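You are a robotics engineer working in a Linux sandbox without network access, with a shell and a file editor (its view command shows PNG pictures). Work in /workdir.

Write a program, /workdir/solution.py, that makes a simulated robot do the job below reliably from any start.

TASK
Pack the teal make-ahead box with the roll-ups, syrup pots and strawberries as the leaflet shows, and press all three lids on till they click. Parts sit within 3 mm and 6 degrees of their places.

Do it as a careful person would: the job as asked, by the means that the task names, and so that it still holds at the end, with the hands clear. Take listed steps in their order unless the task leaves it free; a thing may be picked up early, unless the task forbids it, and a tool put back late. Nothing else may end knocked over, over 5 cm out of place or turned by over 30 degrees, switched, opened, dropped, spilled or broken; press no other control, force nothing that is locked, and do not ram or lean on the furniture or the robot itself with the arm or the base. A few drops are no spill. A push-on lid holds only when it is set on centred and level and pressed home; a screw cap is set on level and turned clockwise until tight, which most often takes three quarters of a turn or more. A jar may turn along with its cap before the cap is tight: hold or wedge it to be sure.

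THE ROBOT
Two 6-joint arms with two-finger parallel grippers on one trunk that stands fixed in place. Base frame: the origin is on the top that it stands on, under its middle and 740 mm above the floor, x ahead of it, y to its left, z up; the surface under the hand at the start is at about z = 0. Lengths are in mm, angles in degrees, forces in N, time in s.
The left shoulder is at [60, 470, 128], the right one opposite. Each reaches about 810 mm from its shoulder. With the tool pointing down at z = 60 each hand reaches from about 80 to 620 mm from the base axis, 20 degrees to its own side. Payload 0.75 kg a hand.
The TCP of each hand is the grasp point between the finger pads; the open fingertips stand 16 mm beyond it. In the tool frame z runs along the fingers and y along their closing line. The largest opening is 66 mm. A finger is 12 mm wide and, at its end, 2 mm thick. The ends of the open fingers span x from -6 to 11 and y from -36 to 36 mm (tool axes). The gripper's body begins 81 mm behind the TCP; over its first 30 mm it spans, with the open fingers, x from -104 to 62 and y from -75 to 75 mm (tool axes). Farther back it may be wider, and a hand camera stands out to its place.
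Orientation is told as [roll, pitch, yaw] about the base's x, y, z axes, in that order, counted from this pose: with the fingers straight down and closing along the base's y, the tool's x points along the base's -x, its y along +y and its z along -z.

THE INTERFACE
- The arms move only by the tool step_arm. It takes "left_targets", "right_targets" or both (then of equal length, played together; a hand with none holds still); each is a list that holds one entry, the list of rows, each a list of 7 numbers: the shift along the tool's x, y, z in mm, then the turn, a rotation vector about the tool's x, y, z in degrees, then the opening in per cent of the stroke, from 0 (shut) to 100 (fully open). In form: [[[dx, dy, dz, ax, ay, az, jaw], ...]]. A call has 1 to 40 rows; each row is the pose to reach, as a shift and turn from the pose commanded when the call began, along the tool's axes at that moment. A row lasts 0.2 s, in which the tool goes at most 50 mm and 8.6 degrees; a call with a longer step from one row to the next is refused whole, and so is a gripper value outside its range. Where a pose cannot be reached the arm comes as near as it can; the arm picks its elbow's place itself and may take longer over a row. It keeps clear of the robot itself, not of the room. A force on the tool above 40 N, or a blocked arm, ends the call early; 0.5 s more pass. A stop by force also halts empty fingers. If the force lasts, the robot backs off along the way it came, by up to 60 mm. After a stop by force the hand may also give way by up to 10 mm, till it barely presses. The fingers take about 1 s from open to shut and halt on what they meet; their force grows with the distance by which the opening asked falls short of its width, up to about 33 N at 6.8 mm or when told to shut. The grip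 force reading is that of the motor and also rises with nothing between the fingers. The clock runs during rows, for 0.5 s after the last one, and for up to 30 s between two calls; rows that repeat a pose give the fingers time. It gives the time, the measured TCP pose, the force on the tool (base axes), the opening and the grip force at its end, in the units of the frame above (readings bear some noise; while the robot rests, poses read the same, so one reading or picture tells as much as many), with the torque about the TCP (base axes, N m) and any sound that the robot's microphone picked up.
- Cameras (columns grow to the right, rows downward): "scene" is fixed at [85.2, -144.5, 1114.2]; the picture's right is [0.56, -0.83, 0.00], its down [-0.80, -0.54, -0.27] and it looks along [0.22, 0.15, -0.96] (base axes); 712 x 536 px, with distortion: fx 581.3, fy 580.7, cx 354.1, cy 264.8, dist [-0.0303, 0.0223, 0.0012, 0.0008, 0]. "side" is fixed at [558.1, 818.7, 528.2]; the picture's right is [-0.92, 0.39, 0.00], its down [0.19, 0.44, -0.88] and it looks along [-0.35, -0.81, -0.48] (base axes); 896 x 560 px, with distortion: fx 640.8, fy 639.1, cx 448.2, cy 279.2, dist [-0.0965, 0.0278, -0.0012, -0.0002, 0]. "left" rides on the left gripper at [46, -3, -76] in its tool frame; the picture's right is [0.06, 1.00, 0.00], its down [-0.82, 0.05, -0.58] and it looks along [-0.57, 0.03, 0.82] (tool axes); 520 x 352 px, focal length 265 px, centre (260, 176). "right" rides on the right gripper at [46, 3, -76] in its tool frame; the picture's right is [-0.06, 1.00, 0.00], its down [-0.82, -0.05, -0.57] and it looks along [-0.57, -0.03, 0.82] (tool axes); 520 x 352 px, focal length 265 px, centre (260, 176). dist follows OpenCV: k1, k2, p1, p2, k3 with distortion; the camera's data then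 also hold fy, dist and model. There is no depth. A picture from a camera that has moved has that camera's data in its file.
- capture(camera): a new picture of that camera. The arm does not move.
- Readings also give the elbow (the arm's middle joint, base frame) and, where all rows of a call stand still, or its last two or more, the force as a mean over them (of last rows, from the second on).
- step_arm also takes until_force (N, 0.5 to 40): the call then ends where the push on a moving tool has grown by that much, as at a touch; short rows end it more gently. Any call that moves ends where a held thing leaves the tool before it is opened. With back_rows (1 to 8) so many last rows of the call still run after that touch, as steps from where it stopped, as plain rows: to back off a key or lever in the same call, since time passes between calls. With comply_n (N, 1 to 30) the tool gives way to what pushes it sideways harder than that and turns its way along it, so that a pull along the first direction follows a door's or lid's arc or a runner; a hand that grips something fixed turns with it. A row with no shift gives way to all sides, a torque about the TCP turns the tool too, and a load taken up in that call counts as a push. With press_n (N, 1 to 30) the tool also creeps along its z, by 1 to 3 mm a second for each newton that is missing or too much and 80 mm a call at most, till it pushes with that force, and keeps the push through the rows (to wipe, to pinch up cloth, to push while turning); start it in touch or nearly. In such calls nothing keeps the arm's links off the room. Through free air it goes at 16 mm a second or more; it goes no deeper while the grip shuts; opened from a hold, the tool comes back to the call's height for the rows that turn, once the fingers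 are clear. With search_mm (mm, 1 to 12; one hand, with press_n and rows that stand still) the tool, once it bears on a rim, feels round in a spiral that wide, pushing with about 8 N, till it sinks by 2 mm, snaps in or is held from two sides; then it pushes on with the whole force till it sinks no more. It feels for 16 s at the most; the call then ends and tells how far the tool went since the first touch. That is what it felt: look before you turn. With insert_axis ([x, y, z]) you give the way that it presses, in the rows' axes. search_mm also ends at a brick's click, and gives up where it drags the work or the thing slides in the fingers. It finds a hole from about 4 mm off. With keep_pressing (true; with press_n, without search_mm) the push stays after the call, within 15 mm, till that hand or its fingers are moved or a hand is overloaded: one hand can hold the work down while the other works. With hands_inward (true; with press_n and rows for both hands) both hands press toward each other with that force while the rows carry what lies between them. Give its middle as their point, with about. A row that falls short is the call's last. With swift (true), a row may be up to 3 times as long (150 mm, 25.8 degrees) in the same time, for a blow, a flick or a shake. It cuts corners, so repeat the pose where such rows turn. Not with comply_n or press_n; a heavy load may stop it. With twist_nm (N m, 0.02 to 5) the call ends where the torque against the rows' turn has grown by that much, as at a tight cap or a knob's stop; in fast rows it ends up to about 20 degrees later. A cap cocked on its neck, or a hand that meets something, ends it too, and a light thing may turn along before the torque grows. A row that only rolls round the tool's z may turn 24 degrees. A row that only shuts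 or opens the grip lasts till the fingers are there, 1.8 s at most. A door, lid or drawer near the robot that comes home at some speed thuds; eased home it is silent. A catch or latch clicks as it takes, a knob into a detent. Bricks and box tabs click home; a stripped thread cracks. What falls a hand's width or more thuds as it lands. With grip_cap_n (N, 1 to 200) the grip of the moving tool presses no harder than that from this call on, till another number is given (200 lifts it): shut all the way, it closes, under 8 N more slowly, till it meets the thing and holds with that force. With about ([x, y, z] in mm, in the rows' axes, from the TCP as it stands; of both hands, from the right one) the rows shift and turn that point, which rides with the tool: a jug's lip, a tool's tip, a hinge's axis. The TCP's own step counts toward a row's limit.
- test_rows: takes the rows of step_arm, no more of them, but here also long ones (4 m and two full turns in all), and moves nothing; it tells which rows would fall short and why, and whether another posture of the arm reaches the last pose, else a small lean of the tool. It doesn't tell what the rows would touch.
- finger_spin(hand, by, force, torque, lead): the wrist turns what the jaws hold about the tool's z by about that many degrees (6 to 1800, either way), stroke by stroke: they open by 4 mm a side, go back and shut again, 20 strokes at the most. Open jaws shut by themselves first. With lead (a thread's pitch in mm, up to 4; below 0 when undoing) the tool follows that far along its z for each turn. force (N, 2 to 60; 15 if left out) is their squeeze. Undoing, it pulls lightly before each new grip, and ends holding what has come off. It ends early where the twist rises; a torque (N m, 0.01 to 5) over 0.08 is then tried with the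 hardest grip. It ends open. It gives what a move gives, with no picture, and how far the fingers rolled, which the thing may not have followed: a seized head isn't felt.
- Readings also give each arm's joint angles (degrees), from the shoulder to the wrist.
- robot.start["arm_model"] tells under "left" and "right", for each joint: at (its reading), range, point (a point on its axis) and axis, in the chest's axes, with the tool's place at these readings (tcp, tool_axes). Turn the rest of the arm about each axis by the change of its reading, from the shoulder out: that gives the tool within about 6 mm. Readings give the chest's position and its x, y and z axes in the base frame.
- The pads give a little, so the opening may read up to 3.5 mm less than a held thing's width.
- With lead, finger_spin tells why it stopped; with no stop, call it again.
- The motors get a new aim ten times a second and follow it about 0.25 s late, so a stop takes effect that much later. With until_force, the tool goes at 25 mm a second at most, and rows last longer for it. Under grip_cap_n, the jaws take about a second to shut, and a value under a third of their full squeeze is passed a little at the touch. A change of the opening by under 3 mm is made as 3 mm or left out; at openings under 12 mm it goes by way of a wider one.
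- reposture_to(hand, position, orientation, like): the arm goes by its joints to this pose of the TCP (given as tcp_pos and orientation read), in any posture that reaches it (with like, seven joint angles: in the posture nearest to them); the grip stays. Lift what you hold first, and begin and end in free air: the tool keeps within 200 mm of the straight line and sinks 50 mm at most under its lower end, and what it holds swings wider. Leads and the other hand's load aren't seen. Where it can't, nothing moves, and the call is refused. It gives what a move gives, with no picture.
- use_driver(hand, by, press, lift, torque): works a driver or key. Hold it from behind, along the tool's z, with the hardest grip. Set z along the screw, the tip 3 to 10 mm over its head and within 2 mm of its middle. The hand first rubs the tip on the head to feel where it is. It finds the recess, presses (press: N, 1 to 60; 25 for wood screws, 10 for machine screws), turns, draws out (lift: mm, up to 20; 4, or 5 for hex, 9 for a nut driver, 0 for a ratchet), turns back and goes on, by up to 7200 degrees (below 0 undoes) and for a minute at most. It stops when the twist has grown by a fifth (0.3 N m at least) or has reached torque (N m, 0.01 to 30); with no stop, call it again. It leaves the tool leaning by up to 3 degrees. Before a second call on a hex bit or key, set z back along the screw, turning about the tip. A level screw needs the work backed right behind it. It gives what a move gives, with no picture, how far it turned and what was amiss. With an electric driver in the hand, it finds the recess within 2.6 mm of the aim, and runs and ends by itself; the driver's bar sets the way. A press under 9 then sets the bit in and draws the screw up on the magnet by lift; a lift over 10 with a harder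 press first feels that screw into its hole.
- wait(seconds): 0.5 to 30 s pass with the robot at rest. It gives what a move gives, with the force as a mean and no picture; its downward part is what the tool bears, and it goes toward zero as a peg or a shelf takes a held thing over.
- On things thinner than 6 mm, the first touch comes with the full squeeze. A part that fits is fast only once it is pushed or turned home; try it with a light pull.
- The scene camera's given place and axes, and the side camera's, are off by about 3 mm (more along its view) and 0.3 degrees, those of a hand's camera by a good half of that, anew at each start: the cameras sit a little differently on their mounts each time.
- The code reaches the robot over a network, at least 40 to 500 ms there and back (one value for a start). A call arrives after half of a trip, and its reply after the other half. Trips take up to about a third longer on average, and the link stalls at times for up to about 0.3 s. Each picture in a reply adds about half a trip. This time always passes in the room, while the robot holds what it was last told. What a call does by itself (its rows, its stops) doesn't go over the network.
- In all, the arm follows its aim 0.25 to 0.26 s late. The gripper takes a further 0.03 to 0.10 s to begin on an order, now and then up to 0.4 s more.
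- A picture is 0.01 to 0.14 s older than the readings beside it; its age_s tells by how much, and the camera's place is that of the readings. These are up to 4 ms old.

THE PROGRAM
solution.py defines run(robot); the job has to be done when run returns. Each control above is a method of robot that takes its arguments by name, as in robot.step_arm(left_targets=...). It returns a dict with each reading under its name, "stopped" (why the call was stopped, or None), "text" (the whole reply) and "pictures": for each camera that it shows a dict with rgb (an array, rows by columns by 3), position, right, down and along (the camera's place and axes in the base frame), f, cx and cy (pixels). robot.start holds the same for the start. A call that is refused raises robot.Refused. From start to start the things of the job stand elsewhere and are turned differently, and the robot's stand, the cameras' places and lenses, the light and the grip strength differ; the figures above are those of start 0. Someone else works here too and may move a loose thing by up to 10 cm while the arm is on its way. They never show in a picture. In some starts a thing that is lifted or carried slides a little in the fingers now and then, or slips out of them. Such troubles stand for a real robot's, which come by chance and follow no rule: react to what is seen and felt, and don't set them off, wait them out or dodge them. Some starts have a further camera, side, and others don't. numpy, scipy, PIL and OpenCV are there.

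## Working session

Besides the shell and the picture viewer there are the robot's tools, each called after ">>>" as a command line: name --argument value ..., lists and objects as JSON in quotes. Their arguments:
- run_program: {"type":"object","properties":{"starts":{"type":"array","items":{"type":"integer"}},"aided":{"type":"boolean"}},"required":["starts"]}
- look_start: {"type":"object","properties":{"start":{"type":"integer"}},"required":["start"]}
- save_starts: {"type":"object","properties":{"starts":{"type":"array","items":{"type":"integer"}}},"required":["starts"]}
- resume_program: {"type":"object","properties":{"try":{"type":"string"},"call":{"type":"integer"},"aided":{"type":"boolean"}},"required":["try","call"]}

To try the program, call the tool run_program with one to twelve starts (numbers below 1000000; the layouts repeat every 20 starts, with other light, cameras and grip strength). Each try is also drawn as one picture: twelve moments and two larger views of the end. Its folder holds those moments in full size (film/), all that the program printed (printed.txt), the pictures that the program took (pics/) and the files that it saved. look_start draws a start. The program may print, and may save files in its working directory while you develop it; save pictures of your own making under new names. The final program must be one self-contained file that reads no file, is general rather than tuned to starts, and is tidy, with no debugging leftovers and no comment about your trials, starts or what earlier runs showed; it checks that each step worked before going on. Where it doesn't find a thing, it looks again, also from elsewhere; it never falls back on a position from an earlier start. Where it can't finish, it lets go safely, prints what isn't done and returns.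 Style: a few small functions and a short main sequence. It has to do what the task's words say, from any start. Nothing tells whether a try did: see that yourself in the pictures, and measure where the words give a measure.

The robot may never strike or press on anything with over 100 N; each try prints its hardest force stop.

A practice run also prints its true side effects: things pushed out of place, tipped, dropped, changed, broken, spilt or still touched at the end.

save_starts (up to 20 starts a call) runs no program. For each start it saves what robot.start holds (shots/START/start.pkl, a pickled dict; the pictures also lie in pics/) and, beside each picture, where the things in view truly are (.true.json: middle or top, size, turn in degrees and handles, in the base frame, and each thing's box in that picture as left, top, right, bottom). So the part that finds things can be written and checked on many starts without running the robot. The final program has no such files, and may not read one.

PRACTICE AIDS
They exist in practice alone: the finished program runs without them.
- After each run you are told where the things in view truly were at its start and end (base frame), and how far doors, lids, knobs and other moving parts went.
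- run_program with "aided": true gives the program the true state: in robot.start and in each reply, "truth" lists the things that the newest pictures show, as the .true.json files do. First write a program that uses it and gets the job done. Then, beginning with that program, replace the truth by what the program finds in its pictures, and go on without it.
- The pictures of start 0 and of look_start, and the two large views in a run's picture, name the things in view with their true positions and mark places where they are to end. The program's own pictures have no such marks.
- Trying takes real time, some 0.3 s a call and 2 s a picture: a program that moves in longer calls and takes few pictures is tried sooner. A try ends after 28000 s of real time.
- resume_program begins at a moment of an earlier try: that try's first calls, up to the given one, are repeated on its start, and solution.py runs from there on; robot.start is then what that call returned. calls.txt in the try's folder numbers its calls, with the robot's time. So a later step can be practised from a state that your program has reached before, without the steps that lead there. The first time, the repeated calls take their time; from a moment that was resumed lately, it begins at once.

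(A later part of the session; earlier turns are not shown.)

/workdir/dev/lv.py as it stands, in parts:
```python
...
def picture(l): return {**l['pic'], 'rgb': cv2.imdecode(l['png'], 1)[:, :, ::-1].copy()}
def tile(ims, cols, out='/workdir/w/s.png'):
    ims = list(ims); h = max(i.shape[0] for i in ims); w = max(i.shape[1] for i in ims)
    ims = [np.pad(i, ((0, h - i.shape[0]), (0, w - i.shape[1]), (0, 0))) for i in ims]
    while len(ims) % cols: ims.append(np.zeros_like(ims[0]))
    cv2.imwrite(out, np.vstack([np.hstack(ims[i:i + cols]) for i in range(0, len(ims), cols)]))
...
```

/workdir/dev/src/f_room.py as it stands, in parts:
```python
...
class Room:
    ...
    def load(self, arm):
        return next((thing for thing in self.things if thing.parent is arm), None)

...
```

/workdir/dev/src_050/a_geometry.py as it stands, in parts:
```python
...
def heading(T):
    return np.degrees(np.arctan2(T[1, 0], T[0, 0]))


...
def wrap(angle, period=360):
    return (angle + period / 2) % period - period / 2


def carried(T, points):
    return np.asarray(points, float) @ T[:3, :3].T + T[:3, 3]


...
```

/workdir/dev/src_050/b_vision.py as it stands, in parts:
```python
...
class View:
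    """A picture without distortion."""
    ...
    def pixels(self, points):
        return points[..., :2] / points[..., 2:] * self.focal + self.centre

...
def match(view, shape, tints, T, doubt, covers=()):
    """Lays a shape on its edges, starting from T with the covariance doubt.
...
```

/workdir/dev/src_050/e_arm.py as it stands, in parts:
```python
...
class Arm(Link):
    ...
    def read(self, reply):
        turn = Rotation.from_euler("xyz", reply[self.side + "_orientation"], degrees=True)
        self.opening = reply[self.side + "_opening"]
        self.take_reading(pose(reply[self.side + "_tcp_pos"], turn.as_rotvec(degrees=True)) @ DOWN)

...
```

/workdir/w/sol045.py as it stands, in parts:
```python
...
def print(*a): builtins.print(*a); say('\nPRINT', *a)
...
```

```bash
cd /workdir; for r in 050_start135 050_start143 050_start128 050_start130; do echo == $r; awk '/^-- let_go strawberry/{c=7} c>0{print; c--}' runs/$r/trace.txt | cut -c1-190 | head -32; done; grep -B3 -A0 "^-- let_go strawberry" runs/050_start1*/trace.txt | grep -o " o[0-9.]* " | sort | uniq -c | sort -k2 | head -40
```

```text
== 050_start135
-- let_go strawberry box left
  #574 t=948 l (240.9 -27.7 29.2 | 90.2 tilt 4.4) o40.1 F[-0.4, -0.5, 3.7] g0.1   
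  #575 t=949 l (239.4 -23.5 31.0 | 89.1 tilt 3.0) o41.6 F[-0.1, -1.7, -8.3] g0.0    miss [ -0.9   3.2 -11. ]
  #576 t=950 l (242.0 -25.3 30.7 | 90.0 tilt 3.8) o41.6 F[-2.0, 3.8, 6.4] g0.1    miss [1.4 2.4 1.6]
  #577 t=951 l (241.2 -26.5 30.5 | 89.9 tilt 4.0) o40.1 F[-0.7, 0.8, 0.4] g4.1   
  #578 t=952 l (241.2 -25.6 31.4 | 89.8 tilt 3.9) o40.1 F[0.6, -0.2, -3.2] g4.2    miss [ 0.7  2.1 -2.6]
  #579 t=958 l (242.1 -25.7 34.2 | 90.0 tilt 3.9) o43.9 F[-1.1, 0.4, -6.5] g0.0   
-- let_go strawberry box right
  #596 t=984 r (239.9 -18.1 30.2 | -90.0 tilt 7.0) o46.8 F[1.5, -0.7, 0.1] g0.0   
  #597 t=986 r (233.5 -24.1 97.5 | -89.8 tilt 7.3) o47.0 F[1.3, 1.2, -1.3] g0.1    miss [-2.2  0.8  1.3]
-- approach strawberry right
  #598 t=989 r (231.9 -77.9 133.0 | -90.3 tilt 10.7) o66.1 F[1.4, 2.8, 0.0] g0.1    miss [-0.6 -2.2  0.9]
LOOK 227 #599 right 0.7s: box <0.96/0.91/2 0.93/0.86/0> ERR(5.2 -1.7 0.4|0.0); rack ERR(5.4 -0.8 1.3|-0.7); roll-up ERR(6.0 -1.2 0.8|-0.4); roll-up ERR(6.1 -3.2 1.3|-0.5); roll-up ERR(6.3 -1
  #600 t=991 r (234.1 -36.9 96.8 | -83.7 tilt 10.7) o66.1 F[-1.3, -2.9, 0.4] g0.0    miss [-0.5  0.7  0.5]
-- let_go strawberry box right
  #613 t=1009 r (239.0 -15.5 32.1 | -90.1 tilt 7.2) o47.2 F[0.6, 1.7, -1.6] g0.1   
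  #614 t=1012 r (235.2 -21.8 95.7 | -90.3 tilt 7.2) o47.2 F[0.5, 0.6, -1.0] g0.0    miss [ 0.4  0.6 -0.5]
-- approach strawberry right
  #615 t=1015 r (241.2 -52.0 138.7 | -90.7 tilt 0.3) o66.1 F[-1.0, -0.5, -2.0] g0.0    miss [1.6 0.6 0.8]
LOOK 233 #616 right 0.7s: box <0.95/0.90/2 0.94/0.89/0> ERR(5.4 -2.0 0.4|0.1); rack ERR(5.6 -1.0 1.3|-0.6); roll-up ERR(6.2 -1.4 0.8|-0.4); roll-up ERR(6.3 -3.4 1.4|-0.5); roll-up ERR(6.5 -1
  #617 t=1016 r (242.4 -17.2 94.0 | -91.6 tilt 0.1) o66.1 F[-1.5, -3.9, 0.5] g0.1    miss [ 1.9 -0.1 -2. ]
-- let_go strawberry box left
  #645 t=1064 l (145.1 -21.5 31.2 | 88.9 tilt 5.1) o42.1 F[0.0, 1.4, 4.9] g0.1   
  #646 t=1065 l (144.9 -17.3 34.3 | 88.4 tilt 4.3) o42.7 F[0.0, -1.9, -9.0] g0.1    miss [ -1.7   3.4 -10. ]
  #647 t=1066 l (146.4 -18.9 31.6 | 89.0 tilt 4.7) o42.8 F[-0.4, 3.3, 9.5] g0.0    miss [0.6 2.7 0.3]
  #648 t=1067 l (146.5 -20.0 31.2 | 89.2 tilt 4.9) o41.0 F[-0.1, 1.1, 3.3] g3.5   
  #649 t=1068 l (146.5 -19.6 34.0 | 88.9 tilt 4.9) o41.0 F[-0.4, -1.0, -1.1] g3.8    miss [ 0.7  2.  -2.3]
  #650 t=1070 l (146.8 -19.8 34.7 | 89.1 tilt 5.0) o44.6 F[0.6, -2.8, -5.9] g0.1   
== 050_start143
-- let_go strawberry box left
  #493 t=866 l (242.3 -37.1 25.5 | 90.0 tilt 6.0) o42.6 F[-1.1, 3.0, 4.7] g0.0   
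  #494 t=868 l (240.0 -32.9 27.3 | 89.7 tilt 4.9) o43.0 F[-0.5, -1.6, -9.0] g0.0    miss [ -0.9   2.5 -11.1]
  #495 t=869 l (241.3 -36.8 26.2 | 89.4 tilt 6.1) o43.2 F[-2.3, 6.4, 4.1] g0.0    miss [-0.3 -0.3  0.8]
  #496 t=871 l (242.0 -38.6 26.4 | 89.8 tilt 6.3) o39.8 F[-0.8, 2.5, 3.3] g5.2   
  #497 t=872 l (241.9 -37.1 31.0 | 89.6 tilt 6.0) o39.8 F[0.1, -1.3, -2.0] g4.8    miss [ 0.3 -0.6  0.5]
  #498 t=873 l (241.5 -37.0 31.8 | 89.6 tilt 6.1) o48.1 F[-0.5, 0.1, -2.6] g0.1   
-- let_go strawberry box right
  #514 t=899 r (241.1 -30.7 32.6 | -90.9 tilt 5.4) o47.4 F[-0.1, -3.9, -0.3] g0.0   
  #515 t=902 r (238.2 -26.5 95.6 | -90.8 tilt 5.5) o47.4 F[0.1, 1.2, -1.7] g0.0    miss [ 1.1 -0.4 -0.1]
-- approach strawberry right
  #516 t=904 r (234.1 -67.4 137.1 | -90.7 tilt 3.7) o66.0 F[1.1, 3.6, 0.4] g0.0    miss [ 0.4  0.3 -0.8]
LOOK 199 #517 right 0.8s: box <0.90/0.86/1 0.90/0.86/1>; rack ERR(3.8 0.7 0.7|-0.5); roll-up ERR(3.4 -0.4 0.4|-0.2); roll-up ERR(3.4 0.6 0.4|-0.4); roll-up ERR(3.6 -0.1 0.4|-0.2); strawberry
  #518 t=907 r (237.0 -33.6 95.5 | -89.7 tilt 3.3) o66.0 F[-1.0, -3.5, -1.0] g0.0    miss [-0.4 -1.1 -0.5]
-- let_go strawberry box left
  #546 t=957 l (148.5 -34.6 26.3 | 90.3 tilt 4.0) o41.2 F[1.8, 3.3, 4.2] g0.1   
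  #547 t=958 l (147.9 -35.0 38.9 | 90.4 tilt 3.8) o46.7 F[-0.1, -0.8, -1.0] g0.0    miss [-0.1 -1.5 -0.4]
  #548 t=960 l (146.8 -32.8 95.8 | 90.7 tilt 3.7) o46.7 F[0.0, -1.8, -1.5] g0.1    miss [-0.8 -1.5 -0.3]
-- approach strawberry right
  #549 t=965 l (220.7 158.6 210.0 | 69.9 tilt 31.9) o65.8 F[1.7, -2.0, 0.0] g0.0    miss [-0.9 -1.6 -0.7]
  #550 t=967 r (148.2 -67.6 138.1 | -90.6 tilt 0.2) o66.0 F[0.4, -3.0, -1.1] g0.0    miss [ 0.6 -1.6  0.2]
== 050_start128
-- let_go strawberry box left
  #555 t=951 l (243.7 -32.8 29.9 | 91.9 tilt 3.6) o44.8 F[-2.0, 3.8, 1.9] g0.2   
  #556 t=952 l (243.8 -32.4 42.4 | 91.5 tilt 3.8) o47.5 F[0.8, -1.0, -1.7] g0.0    miss [-0.2 -0.7 -0.4]
  #557 t=955 l (243.8 -28.6 95.9 | 91.5 tilt 3.7) o47.5 F[-0.4, 0.4, -1.3] g0.0    miss [ 0.3  0.3 -0.2]
-- approach strawberry right
  #558 t=959 l (317.6 163.2 212.5 | 69.7 tilt 31.9) o65.9 F[2.4, -1.8, 0.7] g0.0    miss [0.5 0.  1.1]
  #559 t=962 r (237.0 -63.9 141.5 | -89.8 tilt 3.7) o65.9 F[-1.4, -3.0, -1.1] g0.0    miss [ 0.5 -2.4  3.6]
-- let_go strawberry box left
  #589 t=1014 l (150.1 -32.9 26.4 | 91.1 tilt 5.1) o43.5 F[0.9, -2.7, -5.4] g0.0   
  #590 t=1015 l (149.6 -29.7 30.4 | 91.0 tilt 4.4) o43.7 F[1.1, -1.3, -9.1] g0.0    miss [-1.7  2.8 -8.6]
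  #591 t=1016 l (149.6 -32.7 28.1 | 91.5 tilt 4.9) o44.0 F[0.0, 0.7, -3.9] g0.2    miss [-0.9  0.7  2. ]
  #592 t=1018 l (149.2 -33.3 27.3 | 91.5 tilt 4.9) o41.6 F[-0.4, 1.3, -1.0] g2.4   
  #593 t=1019 l (149.8 -35.8 33.8 | 91.2 tilt 5.0) o41.6 F[0.5, -0.1, -2.4] g2.8    miss [-0.7 -2.4  2.7]
  #594 t=1020 l (150.8 -35.8 34.3 | 91.3 tilt 5.0) o48.6 F[-0.6, 0.1, -0.6] g0.1   
-- let_go strawberry box right
  #610 t=1047 r (149.3 -24.5 32.3 | -89.5 tilt 3.9) o47.0 F[1.3, 0.5, 1.6] g0.0   
  #611 t=1050 r (147.4 -20.2 92.7 | -89.2 tilt 4.1) o47.2 F[0.6, 0.3, -1.6] g0.0    miss [-1.6 -0.1 -3.1]
-- approach strawberry right
  #612 t=1052 r (147.4 -61.9 137.2 | -89.8 tilt 0.2) o65.9 F[0.5, 3.9, 0.7] g0.0    miss [-2.  -0.6 -0.7]
LOOK 235 #613 right 0.8s: box <0.95/0.85/2 0.95/0.85/1> ERR(3.2 -0.5 0.1|-0.5); rack ERR(3.4 0.6 0.8|-0.5); roll-up ERR(4.2 0.2 0.6|-0.4); roll-up ERR(3.9 1.4 0.8|-0.6); roll-up ERR(3.6 0.9 
  #614 t=1055 r (144.7 -24.9 93.5 | -89.8 tilt 0.1) o65.9 F[0.6, -3.4, -0.1] g0.1    miss [-3.   1.4 -2.5]
== 050_start130
-- let_go strawberry box left
  #466 t=751 l (242.7 -14.4 26.1 | 90.5 tilt 5.6) o43.5 F[0.3, 0.5, 5.6] g0.0   
  #467 t=752 l (239.9 -14.7 41.2 | 91.0 tilt 5.3) o49.1 F[1.1, -1.2, -1.0] g0.0    miss [-0.3 -1.3  0.9]
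  #468 t=754 l (236.7 -10.4 96.7 | 91.5 tilt 5.2) o49.1 F[0.1, -0.1, -2.3] g0.1    miss [0.1 0.4 0.6]
-- approach strawberry right
  #469 t=758 l (313.6 181.7 211.8 | 69.9 tilt 32.0) o65.9 F[1.2, -1.9, 1.2] g0.0    miss [-1.5 -0.3  0.1]
  #470 t=761 r (239.9 -63.3 131.3 | -90.1 tilt 10.1) o65.9 F[-1.2, -2.2, -2.1] g0.0    miss [ 0.   0.6 -0.8]
-- let_go strawberry box left
  #502 t=812 l (148.3 -14.9 28.3 | 91.0 tilt 4.4) o42.9 F[1.3, 3.5, -0.2] g0.1   
  #503 t=813 l (145.5 -13.9 41.6 | 91.1 tilt 4.4) o49.4 F[-0.4, 0.0, -1.9] g0.1    miss [-3.1 -0.8  0.5]
  #504 t=815 l (141.9 -10.7 95.4 | 91.1 tilt 4.4) o49.4 F[-0.2, 0.4, -1.1] g0.1    miss [-3.4 -0.9 -0.7]
-- approach strawberry left
  #505 t=818 l (149.9 20.8 137.9 | 90.3 tilt 3.5) o65.9 F[-0.1, -0.6, -1.7] g0.0    miss [-3.  -0.8  0. ]
LOOK 198 #506 left 0.8s: box <0.93/0.83/15 0.93/0.84/1> d[-1.9 -3.2 -0.   0.  -0.   0.4] ERR(-7.2 -0.0 0.1|0.0); rack ERR(-6.7 0.7 0.5|-0.1); roll-up ERR(-6.5 0.1 0.8|-0.2); roll-up ERR(-6.5
      1  o32.6 
      1  o33.0 
      1  o34.0 
      2  o39.2 
      2  o39.3 
      1  o39.4 
      4  o39.6 
      2  o39.8 
      1  o39.9 
      2  o40.0 
      3  o40.2 
      8  o40.3 
      9  o40.5 
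      5  o40.6 
      3  o40.7 
      1  o40.8 
      2  o40.9 
      1  o41.1 
      1  o41.4 
```

```bash
cd /workdir; cat dev/lv.py; cat > dev/bcrop.py <<'E'
import sys; a=sys.argv[1:]; sys.argv=['x']; exec(open('/workdir/dev/lv.py').read().split("if __name__")[0])
out=[]
for pat in a:
  for f in sorted(glob.glob(f'/workdir/runs/{pat}*/log.pkl')):
    run=f.split('/')[-2]
    for l in pickle.load(open(f,'rb')):
        if l['kind']!='look' or not l['truth'] or l['name']=='scene': continue
        for name,P,held,seen in l['things']:
            if name!='strawberry' or not seen: continue
            T=inv(l['cam'])@P
            if norm(T[:3,3])>175: continue
            B=[t for t in l['truth'] if t['name']=='garnish strawberry']
            if not B: continue
            t=min(B,key=lambda t:norm(t['centre']-P[:3,3]))
            out.append(dict(run=run,n=l['n'],png=l['png'],pic=l['pic'],T=T,P=P,held=held,true=t,side=l['name']))
pickle.dump(out,open('/workdir/w/bcrop.pkl','wb')); print(len(out))
E
python3 dev/bcrop.py 047 049 050
```

```text
"""lv.py RUN n,n,n cols scale [raw] [crop=x,y,w,h]  : overlays of logged looks (turned upright)"""
import sys, pickle, glob
import numpy as np, cv2
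np.set_printoptions(precision=2, suppress=True, linewidth=220)
for f in sorted(glob.glob('/workdir/dev/src/*.py')): exec(compile(open(f).read(), f, 'exec'))
KIND = {k.name: k for k in list(globals().values()) if isinstance(k, Kind)}
def loadlog(run): return pickle.load(open(glob.glob(f'/workdir/runs/{run}*/log.pkl')[0], 'rb'))
def looks(run): return {l['n']: l for l in loadlog(run) if l['kind'] == 'look'}
def picture(l): return {**l['pic'], 'rgb': cv2.imdecode(l['png'], 1)[:, :, ::-1].copy()}
def tile(ims, cols, out='/workdir/w/s.png'):
    ims = list(ims); h = max(i.shape[0] for i in ims); w = max(i.shape[1] for i in ims)
    ims = [np.pad(i, ((0, h - i.shape[0]), (0, w - i.shape[1]), (0, 0))) for i in ims]
    while len(ims) % cols: ims.append(np.zeros_like(ims[0]))
    cv2.imwrite(out, np.vstack([np.hstack(ims[i:i + cols]) for i in range(0, len(ims), cols)]))
def coversof(l):
    back = inv(l['cam']); c = [(KIND[n].shape, back @ T, .7) for n, T, *_ in l['things']]
    return c + [(Shape(both_fingers(FINGER, a[1]) + HAND, 3), back @ a[0], 1.) for a in l['arms'].values()]
def overlay(l, scale=1.5, raw=False, gamma=.8, crop=None):
    v = View(picture(l)); src = picture(l)['rgb'] if l['name'] != 'scene' else v.image
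    im = cv2.resize((255 * np.clip(src / 255, 0, 1) ** gamma).astype(np.uint8)[:, :, ::-1], None, fx=scale, fy=scale, interpolation=cv2.INTER_CUBIC)
    if not raw:
        cov = coversof(l); oks = [t[3] for t in l['things']] + ['f', 'f']
        for k, (sh, T, _) in enumerate(cov):
            o = Outline(v, sh, T, cov[:k] + cov[k + 1:]); col = {True: (0, 255, 0), False: (0, 0, 255), None: (255, 128, 0), 'f': (255, 0, 255)}[oks[k] if oks[k] in (None, 'f') else bool(oks[k])]
            for p in o.pixels: cv2.circle(im, tuple(np.round(((p + .5) * scale - .5) * 4).astype(int)), 3, col, -1, shift=2)
    if l['name'] != 'scene': im = im[::-1, ::-1].copy()
    if crop: x, y, w, h = (int(c * scale) for c in crop); im = im[y:y + h, x:x + w].copy()
    cv2.putText(im, f"{l['n']} {l['name']}", (5, 20), 0, .7, (0, 255, 255), 2)
    return im
if __name__ == '__main__':
    L = looks(sys.argv[1]); ns = [n for part in sys.argv[2].split(',') for n in range(int(part.split('-')[0]), int(part.split('-')[-1]) + 1)]
    crop = [list(map(int, a[5:].split(','))) for a in sys.argv if a.startswith('crop=')]; g = [float(a[2:]) for a in sys.argv if a.startswith('g=')]
    tile([overlay(L[n], float(sys.argv[4]), 'raw' in sys.argv, g[0] if g else .8, crop[0] if crop else None) for n in ns if n in L], int(sys.argv[3]))
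995
```

```bash
cd /workdir; cat > dev/bshow.py <<'E'
import sys; a=sys.argv[1:]; sys.argv=['x']; exec(open('/workdir/dev/lv.py').read().split("if __name__")[0])
D=pickle.load(open('/workdir/w/bcrop.pkl','rb')); rng=np.random.default_rng(int(a[0]))
def crop(d,half=27,px=260):
    v=View(picture(d)); v.image=picture(d)['rgb'].astype(np.float32)
    c=carried(d['T'],(0,0,15)); z=c/norm(c); x=d['T'][:3,0]-z*(z@d['T'][:3,0]); x/=norm(x); y=np.cross(z,x)
    g=np.linspace(-half,half,px); pts=c+g[None,:,None]*x+g[:,None,None]*y
    im=cv2.remap(v.image,v.pixels(pts).astype(np.float32),None,cv2.INTER_CUBIC)
    im=np.clip(im/np.percentile(im,98),0,1)**.8*255; im=im.astype(np.uint8)[:,:,::-1].copy()
    cv2.putText(im,'%s t%d y%d d%d'%(d['run'][9:],d['true']['tilt'],wrap(d['true']['yaw']-heading(d['P'])),norm(c)),(3,14),0,.5,(255,255,0),1); return im
ims=[]
for t in (0,0,18,29,39):
    c=[d for d in D if abs(d['true']['tilt']-t)<2 and not d['held']]; c.sort(key=lambda d:norm(d['T'][:3,3])); c=c[:max(6,len(c)//2)]
    ims+=[crop(c[i]) for i in rng.choice(len(c),6,replace=False)]
tile(ims,6)
E
python3 dev/bshow.py 0
```

```text
(no output)
```

View /workdir/w/s.png

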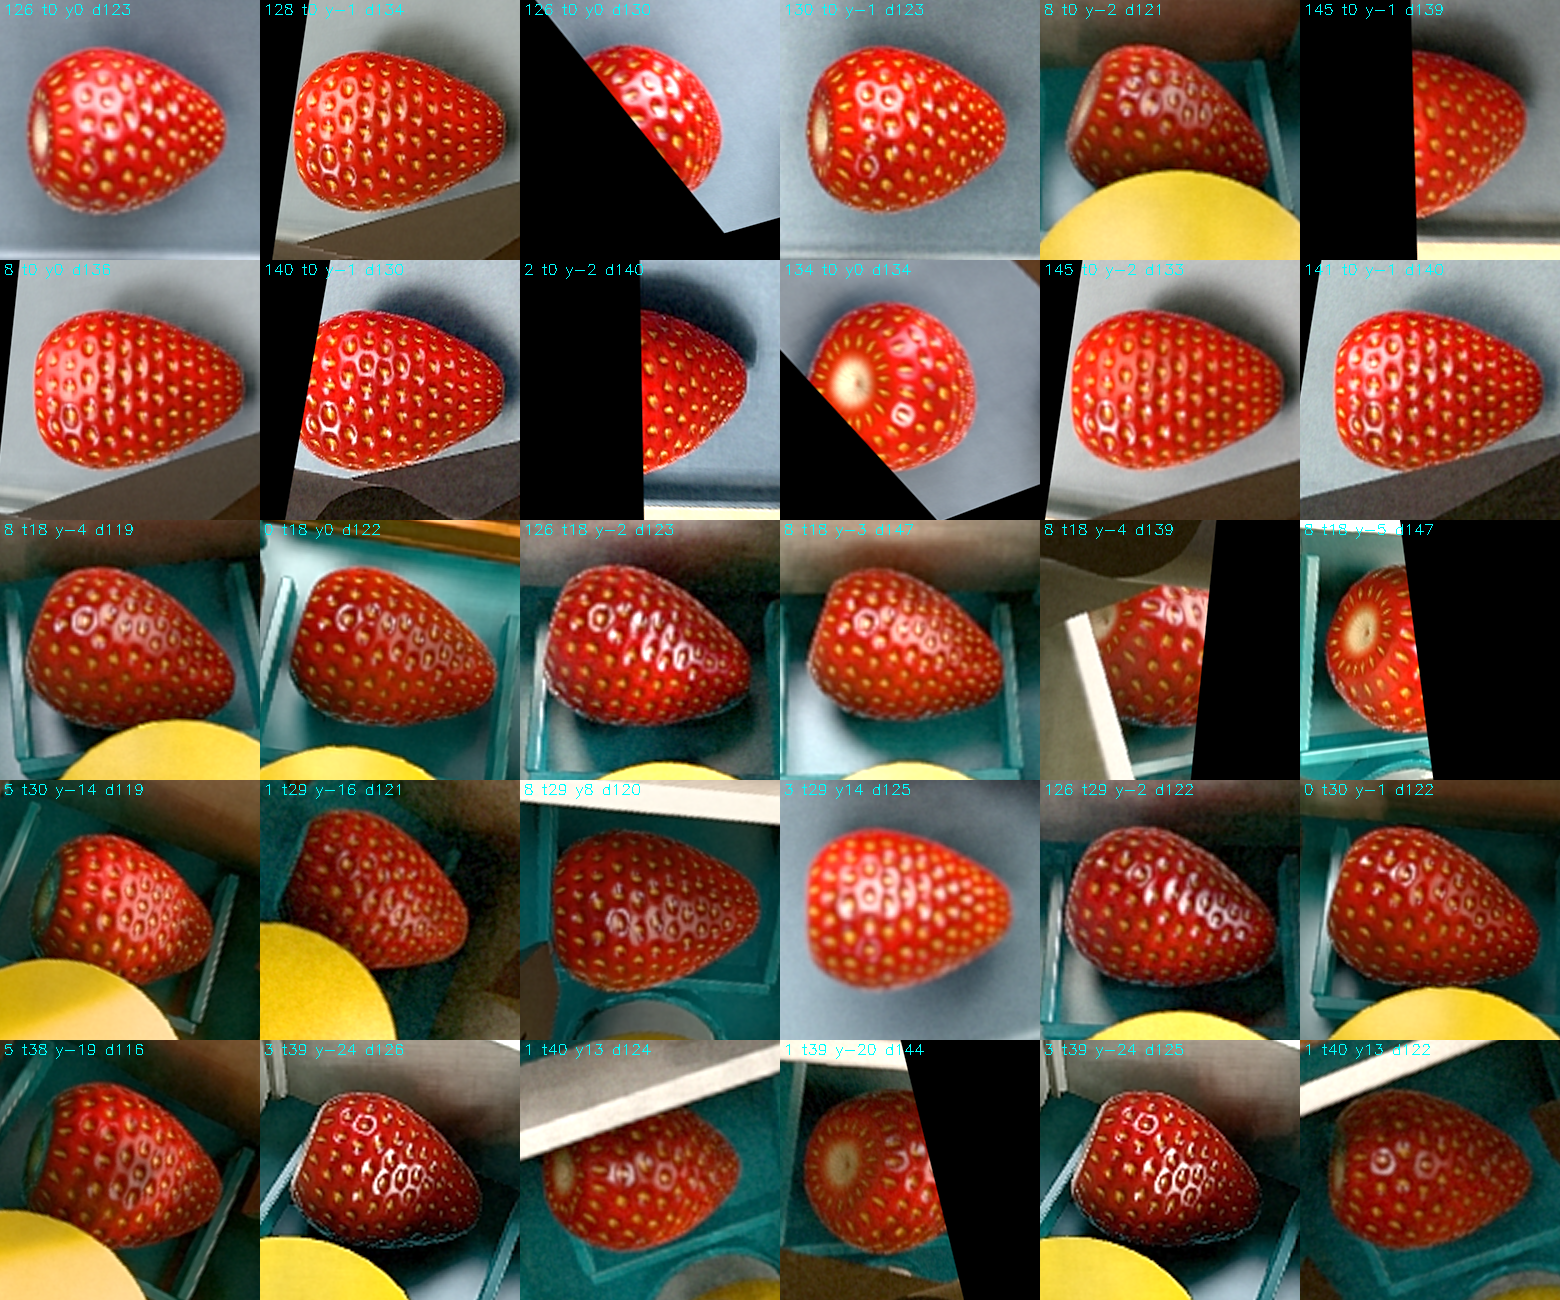

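```bash
cd /workdir; cat > dev/bstat.py <<'E'
import sys,glob,re
rows=[]
for pat in sys.argv[1:]:
  for f in sorted(glob.glob(f'/workdir/runs/{pat}*/trace.txt')):
    L=open(f).read().split('\n'); run=f.split('/')[-2]; mode=''; pend=None; prevtilt=0
    for i,l in enumerate(L):
        if l.startswith('-- fill strawberry'): prevtilt=0; n=0
        if l.startswith('-- shift straw'): mode='shift'
        if l.startswith('-- insert straw'): mode='insert'
        if l.startswith('-- let_go strawberry box'):
            held=[x for x in L[:i] if x.startswith('  #')][-1]
            g=lambda x:re.search(r'([lr]) \(([-\d.]+) ([-\d.]+) ([-\d.]+) \|.*tilt ([\d.]+)\) o([\d.]+)',x).groups()
            a,b=g(held),g(L[i+1]); pend=(run,mode,a[0],float(a[3]),float(a[5]),float(b[5]),float(b[1])-float(a[1]),float(b[2])-float(a[2]),float(b[3])-float(a[3]))
        m=re.match(r'CHECK strawberry (\w+) offset .* tries (\d) rel \[(.*)\] TRUE in box \(([-\d.]+) ([-\d.]+) [-\d.]+ \| ([-\d.]+) .*\) ([\d.]+)',l)
        if m and pend:
            rel=[float(x) for x in m.group(3).split()]
            rows.append((*pend,m.group(1),rel[0],rel[1],rel[5],float(m.group(4)),float(m.group(5)),float(m.group(6)),prevtilt,float(m.group(7)))); prevtilt=float(m.group(7)); pend=None
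for r in rows: print('%-13s %-6s %s z%.1f o%.1f>%.1f d(%.1f %.1f %.1f) %-5s rel(%.1f %.1f|%.1f) true(%.0f %.0f|%.0f) tilt %.0f>%.0f'%r)
for mode in ('insert','shift'):
    R=[r for r in rows if r[1]==mode and r[-2]<8]
    print(mode,len(R),'rolled',sum(r[-1]>8 for r in R),'ok',sum(r[9]=='True' for r in R),'unrolled but off',sum(r[9]!='True' and r[-1]<8 for r in R))
E
python3 dev/bstat.py 043 044 045 | tail -2;  python3 dev/bstat.py 049 050
```

```text
insert 68 rolled 3 ok 62 unrolled but off 4
shift 5 rolled 2 ok 3 unrolled but off 0
049_start126  insert l z26.3 o40.6>41.6 d(0.1 -0.1 -0.7) True  rel(-0.9 -0.6|1.5) true(37 46|90) tilt 0>0
049_start126  insert l z26.3 o41.3>43.2 d(0.1 0.4 -0.4) False rel(2.1 2.4|-0.3) true(33 -44|88) tilt 0>0
049_start126  shift  r z31.0 o39.7>48.6 d(-0.5 0.1 0.3) True  rel(0.7 -0.6|0.5) true(36 -46|90) tilt 0>0
049_start126  shift  r z31.5 o40.3>47.4 d(-2.8 2.0 -0.6) False rel(-0.8 3.0|1.5) true(31 46|89) tilt 0>29
049_start126  shift  r z29.9 o40.3>47.4 d(-2.8 1.0 -0.2) True  rel(-0.8 -0.8|0.2) true(36 47|85) tilt 29>29
049_start128  insert l z27.5 o40.8>42.7 d(-0.8 0.0 0.1) True  rel(0.1 -0.2|0.2) true(36 47|89) tilt 0>0
049_start128  insert l z25.5 o41.3>42.4 d(0.2 -0.2 -0.3) False rel(29.6 2.5|121.1) true(37 -18|-160) tilt 0>140
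049_start129  insert l z27.1 o39.8>43.7 d(0.7 0.1 -0.7) True  rel(-0.8 -0.5|1.7) true(37 45|91) tilt 0>0
049_start129  insert l z28.8 o40.6>44.2 d(-0.2 -0.1 -0.1) True  rel(1.5 1.8|-4.3) true(34 -48|66) tilt 0>141
049_start131  insert l z26.7 o38.4>43.4 d(0.7 0.5 -0.4) True  rel(-0.6 1.0|2.6) true(35 46|93) tilt 0>0
049_start131  insert l z26.3 o40.0>42.1 d(-0.1 -0.2 0.7) True  rel(0.1 -0.2|0.4) true(37 -47|91) tilt 0>0
049_start134  insert l z27.7 o40.7>42.2 d(-0.8 0.1 -0.2) True  rel(-0.6 -0.1|0.9) true(36 46|89) tilt 0>0
049_start134  insert l z27.0 o40.7>44.1 d(0.5 0.3 -0.3) True  rel(0.1 0.5|0.1) true(37 -47|90) tilt 0>0
049_start135  insert l z30.6 o39.6>41.0 d(-0.3 0.1 -0.3) True  rel(-0.5 0.1|-0.5) true(35 47|89) tilt 0>0
049_start135  insert l z30.1 o41.0>41.0 d(-0.2 -0.1 -0.8) False rel(-0.6 -3.9|10.3) true(41 -47|89) tilt 0>25
049_start135  shift  r z31.0 o41.0>47.9 d(-1.4 -1.6 0.3) False rel(-1.6 -1.5|5.8) true(40 -49|77) tilt 25>39
049_start135  shift  r z31.5 o40.9>46.8 d(0.0 0.2 0.2) True  rel(1.5 1.7|1.3) true(36 -46|72) tilt 39>39
049_start136  insert l z28.8 o40.3>43.7 d(0.3 0.1 -1.2) True  rel(-0.7 0.7|2.0) true(35 47|91) tilt 0>0
049_start136  insert l z27.6 o40.7>44.6 d(0.8 0.2 -0.4) True  rel(-0.4 0.4|1.0) true(36 -47|91) tilt 0>0
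049_start137  insert l z27.5 o40.6>42.5 d(-0.7 -0.1 -0.5) True  rel(-0.5 -0.7|-0.0) true(37 46|88) tilt 0>0
049_start137  insert l z28.1 o40.6>46.0 d(-0.9 -0.7 0.5) True  rel(1.0 -1.4|0.8) true(37 -46|90) tilt 0>0
049_start138  insert l z27.9 o40.5>42.1 d(-0.3 0.2 -0.5) True  rel(-0.6 0.4|0.9) true(35 46|90) tilt 0>0
049_start138  insert l z28.0 o41.2>43.9 d(-0.3 0.5 -0.4) True  rel(-0.2 -0.1|0.9) true(36 -47|90) tilt 0>0
049_start139  insert l z26.5 o38.3>43.5 d(0.3 0.4 0.4) True  rel(-0.2 1.9|2.6) true(33 47|93) tilt 0>0
049_start139  insert l z26.7 o40.8>43.2 d(0.8 0.0 0.6) True  rel(1.0 0.0|0.4) true(37 -46|91) tilt 0>0
049_start142  insert l z25.4 o39.6>41.6 d(0.6 -0.1 -0.9) False rel(-0.6 -3.7|6.6) true(42 45|78) tilt 0>39
049_start142  shift  l z32.8 o39.2>49.1 d(0.5 -0.3 -1.1) True  rel(1.1 0.8|0.6) true(37 47|71) tilt 39>39
049_start142  insert l z26.6 o40.3>41.1 d(0.0 -0.3 0.2) True  rel(0.8 -1.3|-0.7) true(37 -47|88) tilt 0>0
050_start128  insert l z29.8 o40.5>44.8 d(-0.3 -0.2 0.1) True  rel(0.5 -0.5|0.5) true(37 47|90) tilt 0>0
050_start128  insert l z26.1 o40.5>43.5 d(-0.4 0.5 0.3) False rel(0.4 -3.4|-0.8) true(40 -47|89) tilt 0>0
050_start128  shift  r z32.3 o40.2>47.0 d(2.1 1.1 0.0) True  rel(-0.0 0.1|0.7) true(36 -47|90) tilt 0>0
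050_start130  insert l z27.3 o40.2>43.5 d(1.1 0.1 -1.2) True  rel(-0.8 0.4|1.5) true(36 46|90) tilt 0>0
050_start130  insert l z28.2 o40.5>42.9 d(-0.4 -0.7 0.1) True  rel(1.3 -1.1|0.0) true(37 -46|90) tilt 0>0
050_start132  insert l z27.5 o40.6>43.3 d(1.1 0.0 0.1) True  rel(-0.9 0.8|1.2) true(36 46|88) tilt 0>0
050_start132  insert l z25.8 o40.6>42.9 d(-0.1 0.9 0.2) True  rel(-1.4 0.5|-0.9) true(35 -49|88) tilt 0>0
050_start133  insert l z26.7 o39.4>43.9 d(1.2 0.3 0.0) False rel(0.7 -2.9|2.6) true(40 48|93) tilt 0>0
050_start133  shift  r z37.8 o32.6>49.0 d(-0.3 -0.6 -2.6) False rel(2.3 -1.5|1.9) true(38 49|92) tilt 0>0
050_start133  shift  r z31.0 o39.8>46.9 d(0.8 -0.2 0.2) True  rel(-1.1 -0.1|1.0) true(37 46|90) tilt 0>0
050_start133  insert l z27.0 o41.1>42.5 d(0.6 0.1 -0.6) True  rel(0.7 -0.4|0.2) true(36 -46|89) tilt 0>0
050_start135  insert l z29.1 o39.6>40.1 d(0.4 0.0 0.1) False rel(0.9 -3.0|11.3) true(41 48|87) tilt 0>26
050_start135  shift  r z30.5 o40.0>46.8 d(0.9 -0.1 -0.3) False rel(-1.1 -3.4|6.0) true(41 45|75) tilt 26>39
050_start135  shift  r z31.8 o39.2>47.2 d(0.0 0.0 0.3) True  rel(0.6 2.3|-1.0) true(35 47|69) tilt 39>39
050_start135  insert l z31.3 o40.7>42.1 d(-0.7 0.0 -0.1) True  rel(-0.6 0.5|0.4) true(36 -48|89) tilt 0>0
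050_start140  insert l z26.9 o39.3>43.6 d(0.5 0.3 -0.5) True  rel(-0.7 -0.4|1.0) true(37 46|90) tilt 0>0
050_start140  insert l z26.4 o40.6>41.5 d(0.4 0.1 -0.1) True  rel(0.7 -0.2|0.3) true(37 -47|90) tilt 0>0
050_start141  insert l z27.0 o40.2>44.2 d(1.2 0.2 -0.1) True  rel(-0.4 0.8|-0.1) true(36 47|89) tilt 0>0
050_start141  insert l z26.6 o40.3>43.3 d(-0.8 -0.4 1.6) True  rel(1.2 -0.3|0.5) true(36 -46|90) tilt 0>0
050_start143  insert l z25.6 o40.0>42.6 d(1.3 -0.1 -0.1) False rel(-0.7 3.3|6.0) true(32 44|93) tilt 0>18
050_start143  shift  r z32.1 o41.4>47.4 d(0.1 0.3 0.5) True  rel(0.5 -0.0|0.5) true(35 46|87) tilt 18>18
050_start143  insert l z26.3 o39.8>41.2 d(0.4 -0.2 0.0) True  rel(0.4 -0.3|-0.3) true(36 -47|88) tilt 0>0
050_start144  insert l z27.6 o40.5>43.3 d(0.4 -0.1 -1.3) True  rel(1.4 -1.5|1.1) true(38 49|92) tilt 0>0
050_start144  insert l z25.6 o40.5>40.9 d(-0.2 -0.1 0.1) False rel(4.5 -1.5|12.2) true(36 -45|102) tilt 0>29
050_start144  shift  r z31.8 o40.9>46.7 d(2.5 -0.5 0.0) True  rel(0.8 1.8|0.6) true(32 -50|91) tilt 29>29
050_start144  shift  r z32.3 o40.7>46.5 d(0.0 0.3 0.1) True  rel(-0.5 0.1|-2.3) true(34 -49|83) tilt 0>29
050_start145  insert l z28.1 o40.8>42.9 d(0.3 0.3 -0.7) True  rel(-0.7 1.0|0.6) true(36 46|88) tilt 0>0
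050_start145  insert l z25.0 o40.3>42.4 d(-0.5 0.3 0.4) True  rel(1.0 -1.7|-1.2) true(38 -46|89) tilt 0>0
050_start146  insert l z28.0 o40.3>43.6 d(1.2 0.2 0.2) True  rel(-0.7 0.1|0.5) true(37 46|89) tilt 0>0
050_start146  insert l z26.2 o39.6>41.9 d(-0.6 -0.7 1.5) False rel(2.6 1.0|2.5) true(35 -44|93) tilt 0>0
050_start146  shift  l z30.5 o39.6>46.5 d(3.5 0.7 0.1) False rel(1.7 2.0|-0.1) true(34 -46|89) tilt 0>0
050_start146  shift  l z31.1 o39.9>46.9 d(3.3 1.3 0.3) True  rel(1.1 -0.1|-2.3) true(36 -46|87) tilt 0>0
insert 44 rolled 7 ok 34 unrolled but off 4
shift 8 rolled 2 ok 5 unrolled but off 2
```

```bash
cd /workdir; python3 dev/bstat.py 043 044 045 | cut -c1-125; diff <(sed -n '/^def let_go/,/^def shift/p' dev/src_044/g_job.py) <(sed -n '/^def let_go/,/^def shift/p' dev/src/g_job.py); grep -n -A4 "^BERRY" dev/src_044/c_parts.py;  grep -n "Seat(BERRY" -A1 dev/src_044/g_job.py
```

```text
043_start100  insert l z25.8 o39.9>40.8 d(0.3 -0.5 -0.5) True  rel(-0.8 -1.7|0.8) true(38 46|90) tilt 0>0
043_start100  insert l z26.7 o39.9>41.7 d(0.9 0.6 -1.0) True  rel(0.6 -0.7|0.9) true(36 -46|90) tilt 0>0
043_start101  insert l z27.8 o40.6>42.9 d(-0.1 -0.6 -0.7) True  rel(-0.6 -0.8|0.2) true(36 46|90) tilt 0>0
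043_start101  insert l z26.2 o40.2>43.3 d(-1.1 0.8 2.0) True  rel(0.8 -0.6|1.0) true(37 -47|90) tilt 0>0
043_start102  insert l z28.0 o40.3>43.1 d(-0.8 -0.4 -0.8) True  rel(-0.6 -0.7|0.1) true(37 46|90) tilt 0>0
043_start102  insert l z27.9 o40.6>42.8 d(1.2 0.1 -0.1) True  rel(1.4 0.0|1.1) true(36 -46|91) tilt 0>0
043_start103  insert l z28.2 o40.4>43.8 d(-0.2 -0.4 -0.6) True  rel(-1.1 -0.8|2.0) true(37 46|91) tilt 0>0
043_start103  insert l z26.9 o40.5>44.0 d(-0.7 -0.3 1.3) True  rel(1.3 -1.7|0.6) true(38 -46|90) tilt 0>0
043_start104  insert l z27.7 o40.4>41.8 d(0.1 0.0 -0.4) True  rel(-0.9 -0.2|0.6) true(36 47|89) tilt 0>0
043_start104  insert l z27.0 o40.4>43.2 d(-0.1 0.0 1.3) True  rel(1.0 -0.5|0.9) true(36 -47|90) tilt 0>0
043_start105  insert l z27.0 o40.4>44.8 d(0.8 -0.2 2.0) False rel(-0.9 -3.0|1.2) true(40 46|90) tilt 0>0
043_start105  shift  r z35.7 o35.6>46.4 d(-2.2 -2.5 -6.0) False rel(-2.1 4.4|2.8) true(30 43|91) tilt 0>29
043_start105  shift  r z30.6 o40.4>47.2 d(-2.6 0.6 -0.8) True  rel(-1.8 0.1|1.0) true(35 45|87) tilt 29>29
043_start105  insert l z25.8 o39.6>41.6 d(-0.9 0.1 1.3) True  rel(-0.5 -0.7|1.0) true(37 -47|91) tilt 0>0
043_start85   insert l z27.7 o40.5>43.5 d(-0.4 -0.1 -0.3) True  rel(-1.0 -0.8|1.3) true(38 46|90) tilt 0>0
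043_start85   insert l z25.9 o38.4>42.8 d(0.3 0.8 1.8) True  rel(0.2 -1.4|1.0) true(38 -47|88) tilt 0>0
043_start95   insert l z28.9 o40.7>44.3 d(-0.1 0.3 -0.8) True  rel(-0.6 -0.6|-0.2) true(36 46|90) tilt 0>0
043_start95   insert l z26.0 o40.0>41.8 d(-0.9 -0.5 1.0) True  rel(1.4 0.1|0.3) true(36 -46|89) tilt 0>0
043_start96   insert l z29.7 o40.6>45.0 d(-0.5 -0.4 -0.3) True  rel(-0.5 -1.2|0.5) true(38 47|90) tilt 0>0
043_start96   insert l z27.5 o41.0>43.0 d(-0.2 0.3 0.6) True  rel(1.1 -0.9|-0.4) true(37 -46|90) tilt 0>0
043_start98   insert l z26.8 o40.1>44.9 d(1.5 0.5 1.7) True  rel(-1.0 -0.8|-0.6) true(37 46|88) tilt 0>0
043_start98   insert l z28.6 o40.5>44.9 d(-1.2 -0.8 1.8) True  rel(1.1 -0.7|0.8) true(37 -46|92) tilt 0>0
043_start99   insert l z28.0 o40.6>46.6 d(-1.1 -0.8 1.6) False rel(-1.9 -1.7|1.6) true(38 46|90) tilt 0>0
043_start99   shift  r z28.8 o40.5>47.3 d(-2.7 1.1 0.1) True  rel(-0.9 1.2|0.0) true(36 47|87) tilt 0>0
043_start99   insert l z25.4 o41.0>43.2 d(0.0 -0.3 0.8) True  rel(0.5 -1.1|1.2) true(37 -46|90) tilt 0>0
044_start106  insert l z26.9 o40.6>42.4 d(-0.3 -0.1 -0.4) True  rel(-0.4 -0.1|1.8) true(37 47|91) tilt 0>0
044_start106  insert l z26.3 o40.3>43.8 d(-1.9 -0.2 2.9) True  rel(0.7 -0.2|0.8) true(36 -47|89) tilt 0>0
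044_start107  insert l z27.1 o40.0>42.6 d(-1.0 -0.4 -0.3) True  rel(-0.6 -1.0|0.4) true(37 46|89) tilt 0>0
044_start107  insert l z26.1 o39.1>41.2 d(0.2 -0.4 0.5) True  rel(0.7 -1.1|-0.0) true(36 -48|89) tilt 0>0
044_start108  insert l z28.7 o40.4>44.2 d(0.7 0.1 -0.5) True  rel(-0.8 -0.6|-0.1) true(37 45|89) tilt 0>0
044_start108  insert l z27.7 o40.4>42.4 d(0.1 0.1 0.3) True  rel(1.0 0.6|1.2) true(35 -46|90) tilt 0>0
044_start109  insert l z27.8 o40.0>42.8 d(-0.3 0.3 -0.8) True  rel(-0.8 -0.8|0.0) true(37 46|89) tilt 0>0
044_start109  insert l z27.6 o40.8>42.8 d(1.0 0.5 -0.5) True  rel(1.2 0.1|0.0) true(37 -46|90) tilt 0>0
044_start110  insert l z27.0 o40.3>42.6 d(-0.7 -0.1 0.1) True  rel(-0.8 -0.4|0.1) true(37 46|89) tilt 0>0
044_start110  insert l z25.1 o40.3>41.4 d(-0.5 0.0 0.6) True  rel(0.4 0.6|1.1) true(34 -49|105) tilt 0>29
044_start110  shift  r z31.9 o40.0>46.6 d(4.4 -2.2 -1.0) False rel(1.5 1.9|-4.4) true(33 -46|83) tilt 0>29
044_start110  shift  r z31.2 o40.6>46.6 d(2.5 -0.6 0.1) True  rel(-0.3 0.3|-1.5) true(34 -49|86) tilt 29>29
044_start111  insert l z30.8 o40.6>47.8 d(-2.7 -1.7 1.1) False rel(-3.6 2.2|8.9) true(32 43|97) tilt 0>29
044_start111  shift  r z30.8 o40.9>46.8 d(-1.4 1.0 0.0) True  rel(-0.5 -0.6|1.2) true(35 46|89) tilt 29>29
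044_start111  insert l z26.7 o39.8>42.7 d(1.1 -0.1 0.2) False rel(1.0 -2.2|0.6) true(38 -47|89) tilt 0>0
044_start111  shift  r z30.3 o39.7>46.7 d(5.5 -0.6 -0.4) True  rel(2.3 -0.2|1.9) true(36 -46|91) tilt 0>0
044_start112  insert l z27.0 o40.3>42.9 d(-0.8 0.1 0.1) True  rel(-1.2 -0.0|2.2) true(37 46|91) tilt 0>0
044_start112  insert l z26.9 o40.3>42.2 d(0.0 0.0 0.3) True  rel(1.6 -0.9|1.4) true(37 -46|92) tilt 0>0
044_start113  insert l z28.4 o40.6>42.9 d(-0.3 -0.3 0.1) True  rel(-1.1 1.7|-0.2) true(34 46|88) tilt 0>0
044_start113  insert l z26.0 o40.3>43.4 d(0.4 0.3 0.9) True  rel(0.7 0.3|1.6) true(37 -46|90) tilt 0>0
044_start114  insert l z27.5 o40.9>42.6 d(-0.8 -0.2 -0.6) True  rel(-0.7 -1.3|0.3) true(37 46|89) tilt 0>0
044_start114  insert l z25.4 o40.3>41.7 d(0.1 0.4 0.0) True  rel(0.4 -0.5|0.8) true(36 -47|90) tilt 0>0
044_start115  insert l z26.9 o39.6>42.5 d(-1.0 0.1 0.2) False rel(-0.9 -3.2|1.5) true(39 46|92) tilt 0>0
044_start115  shift  r z30.5 o40.0>46.9 d(-1.8 -0.5 -0.8) True  rel(0.4 0.3|0.5) true(35 48|90) tilt 0>0
044_start115  insert l z26.4 o39.8>42.9 d(-1.4 0.4 2.6) True  rel(0.1 -0.9|0.4) true(36 -47|90) tilt 0>0
044_start117  insert l z28.0 o40.9>42.9 d(-0.8 -0.2 -0.3) True  rel(-0.7 0.3|0.2) true(36 47|87) tilt 0>0
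044_start117  insert l z26.1 o40.3>42.3 d(-0.5 -0.1 0.9) True  rel(0.9 0.6|-0.4) true(37 -45|89) tilt 0>0
044_start97   insert l z25.1 o40.3>41.4 d(0.4 -0.9 0.3) True  rel(-0.9 -0.6|0.4) true(36 47|90) tilt 0>0
044_start97   insert l z27.3 o40.6>44.0 d(-1.2 0.3 2.3) True  rel(1.0 -0.6|1.6) true(36 -46|92) tilt 0>0
045_start101  insert l z26.9 o40.6>42.5 d(-0.5 -0.1 -0.5) True  rel(-0.8 -0.1|0.9) true(37 46|89) tilt 0>0
045_start101  insert l z28.2 o40.2>44.9 d(-0.6 -0.4 1.6) True  rel(0.7 0.0|1.8) true(36 -46|91) tilt 0>0
045_start106  insert l z27.6 o40.3>43.0 d(-1.1 -0.5 -0.3) True  rel(0.5 -0.0|0.3) true(36 47|89) tilt 0>0
045_start106  insert l z27.1 o40.3>42.1 d(0.0 0.2 0.4) True  rel(0.9 0.1|1.9) true(37 -46|91) tilt 0>0
045_start116  insert l z27.7 o40.6>43.6 d(-0.4 0.3 -0.4) True  rel(-0.4 0.0|0.9) true(36 46|90) tilt 0>0
045_start116  insert l z26.9 o40.3>42.2 d(0.7 -0.1 0.2) True  rel(1.6 0.2|1.5) true(35 -46|90) tilt 0>0
045_start118  insert l z28.4 o40.3>44.1 d(-0.5 -0.4 1.0) False rel(-1.4 5.0|-8.0) true(30 44|94) tilt 0>29
045_start118  shift  l z30.8 o40.3>47.1 d(-2.7 -0.7 -0.6) True  rel(-0.2 -0.3|1.2) true(35 45|104) tilt 29>29
045_start118  insert l z26.3 o40.3>42.9 d(-1.9 0.6 2.5) True  rel(1.0 0.1|-0.2) true(36 -47|89) tilt 0>0
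045_start119  insert l z27.0 o41.0>42.5 d(-0.8 -0.7 -0.6) True  rel(-0.9 -1.5|-0.0) true(38 46|88) tilt 0>0
045_start119  insert l z25.9 o40.2>42.8 d(1.1 0.2 -0.1) True  rel(1.2 -0.2|1.1) true(36 -46|91) tilt 0>0
045_start121  insert l z28.1 o40.3>43.4 d(-1.0 -0.2 -0.4) True  rel(-0.6 0.3|1.0) true(35 46|90) tilt 0>0
045_start121  insert l z29.5 o40.3>47.3 d(2.3 0.5 0.6) True  rel(1.3 -0.0|1.3) true(36 -46|89) tilt 0>0
045_start122  insert l z27.3 o40.5>42.8 d(-0.6 0.0 -0.6) True  rel(-0.4 0.4|0.7) true(35 47|90) tilt 0>0
045_start122  insert l z26.7 o40.3>43.2 d(0.5 0.6 0.8) True  rel(1.3 1.0|0.5) true(35 -47|89) tilt 0>0
045_start123  insert l z28.3 o40.3>43.4 d(-0.7 -0.4 -1.2) True  rel(-1.2 -0.9|0.8) true(38 46|90) tilt 0>0
045_start123  insert l z27.2 o40.8>43.7 d(0.5 0.0 0.9) True  rel(1.0 -0.2|0.1) true(36 -46|90) tilt 0>0
045_start124  insert l z28.1 o40.3>43.0 d(-1.0 -0.4 -0.3) True  rel(-1.2 -0.8|1.6) true(37 46|90) tilt 0>0
045_start124  insert l z27.8 o40.1>42.5 d(0.4 -0.4 0.4) True  rel(1.3 1.4|2.6) true(35 -46|93) tilt 0>0
045_start125  insert l z26.1 o40.0>42.3 d(0.2 -0.7 0.3) True  rel(-0.9 -0.6|0.9) true(38 46|89) tilt 0>0
045_start125  insert l z25.5 o40.0>41.7 d(-1.0 -0.1 1.0) True  rel(-0.1 1.4|1.0) true(35 -47|90) tilt 0>0
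045_start88   insert l z26.2 o39.6>43.2 d(0.8 -0.7 1.5) True  rel(-0.5 -1.0|0.4) true(38 46|89) tilt 0>0
045_start88   insert l z25.9 o39.3>40.8 d(-0.9 -0.2 1.3) True  rel(0.5 -0.1|-0.9) true(36 -47|89) tilt 0>0
insert 68 rolled 3 ok 62 unrolled but off 4
shift 5 rolled 2 ok 3 unrolled but off 0
3c3
<     arm.set_jaw(jaw_for(room, thing, arm.pose))
---
>     open_up(arm, jaw_for(room, thing, arm.pose))
196:BERRY = Kind("strawberry", 2, berry_solids(), [RED], [((-15, 12), (0.5, 2), (30, 999))],
197-             turns=(0,), twins=range(0, 360, 30), axes=(0,),
198-             holds=[(0, 0, 11.2, 90)], past=6.5, width=43, squeeze=5, swing=(1, 0, 1), vague=0.025,
199-             leans=[(0, lean, 0) for lean in (0, -10, 10)],
200-             slants=list(product((0, -12, 12), (0, -12, 12), (0, -20, 20))))
515:            *[Seat(BERRY, box, level(36.1, y, 4, 90), 9, drop=3.6, shy=6, hop=0.3, play=2) for y in (47, -47)],
516-            Seat(LID, box, level(z=49), 7, play=6, snaps=True)]
```

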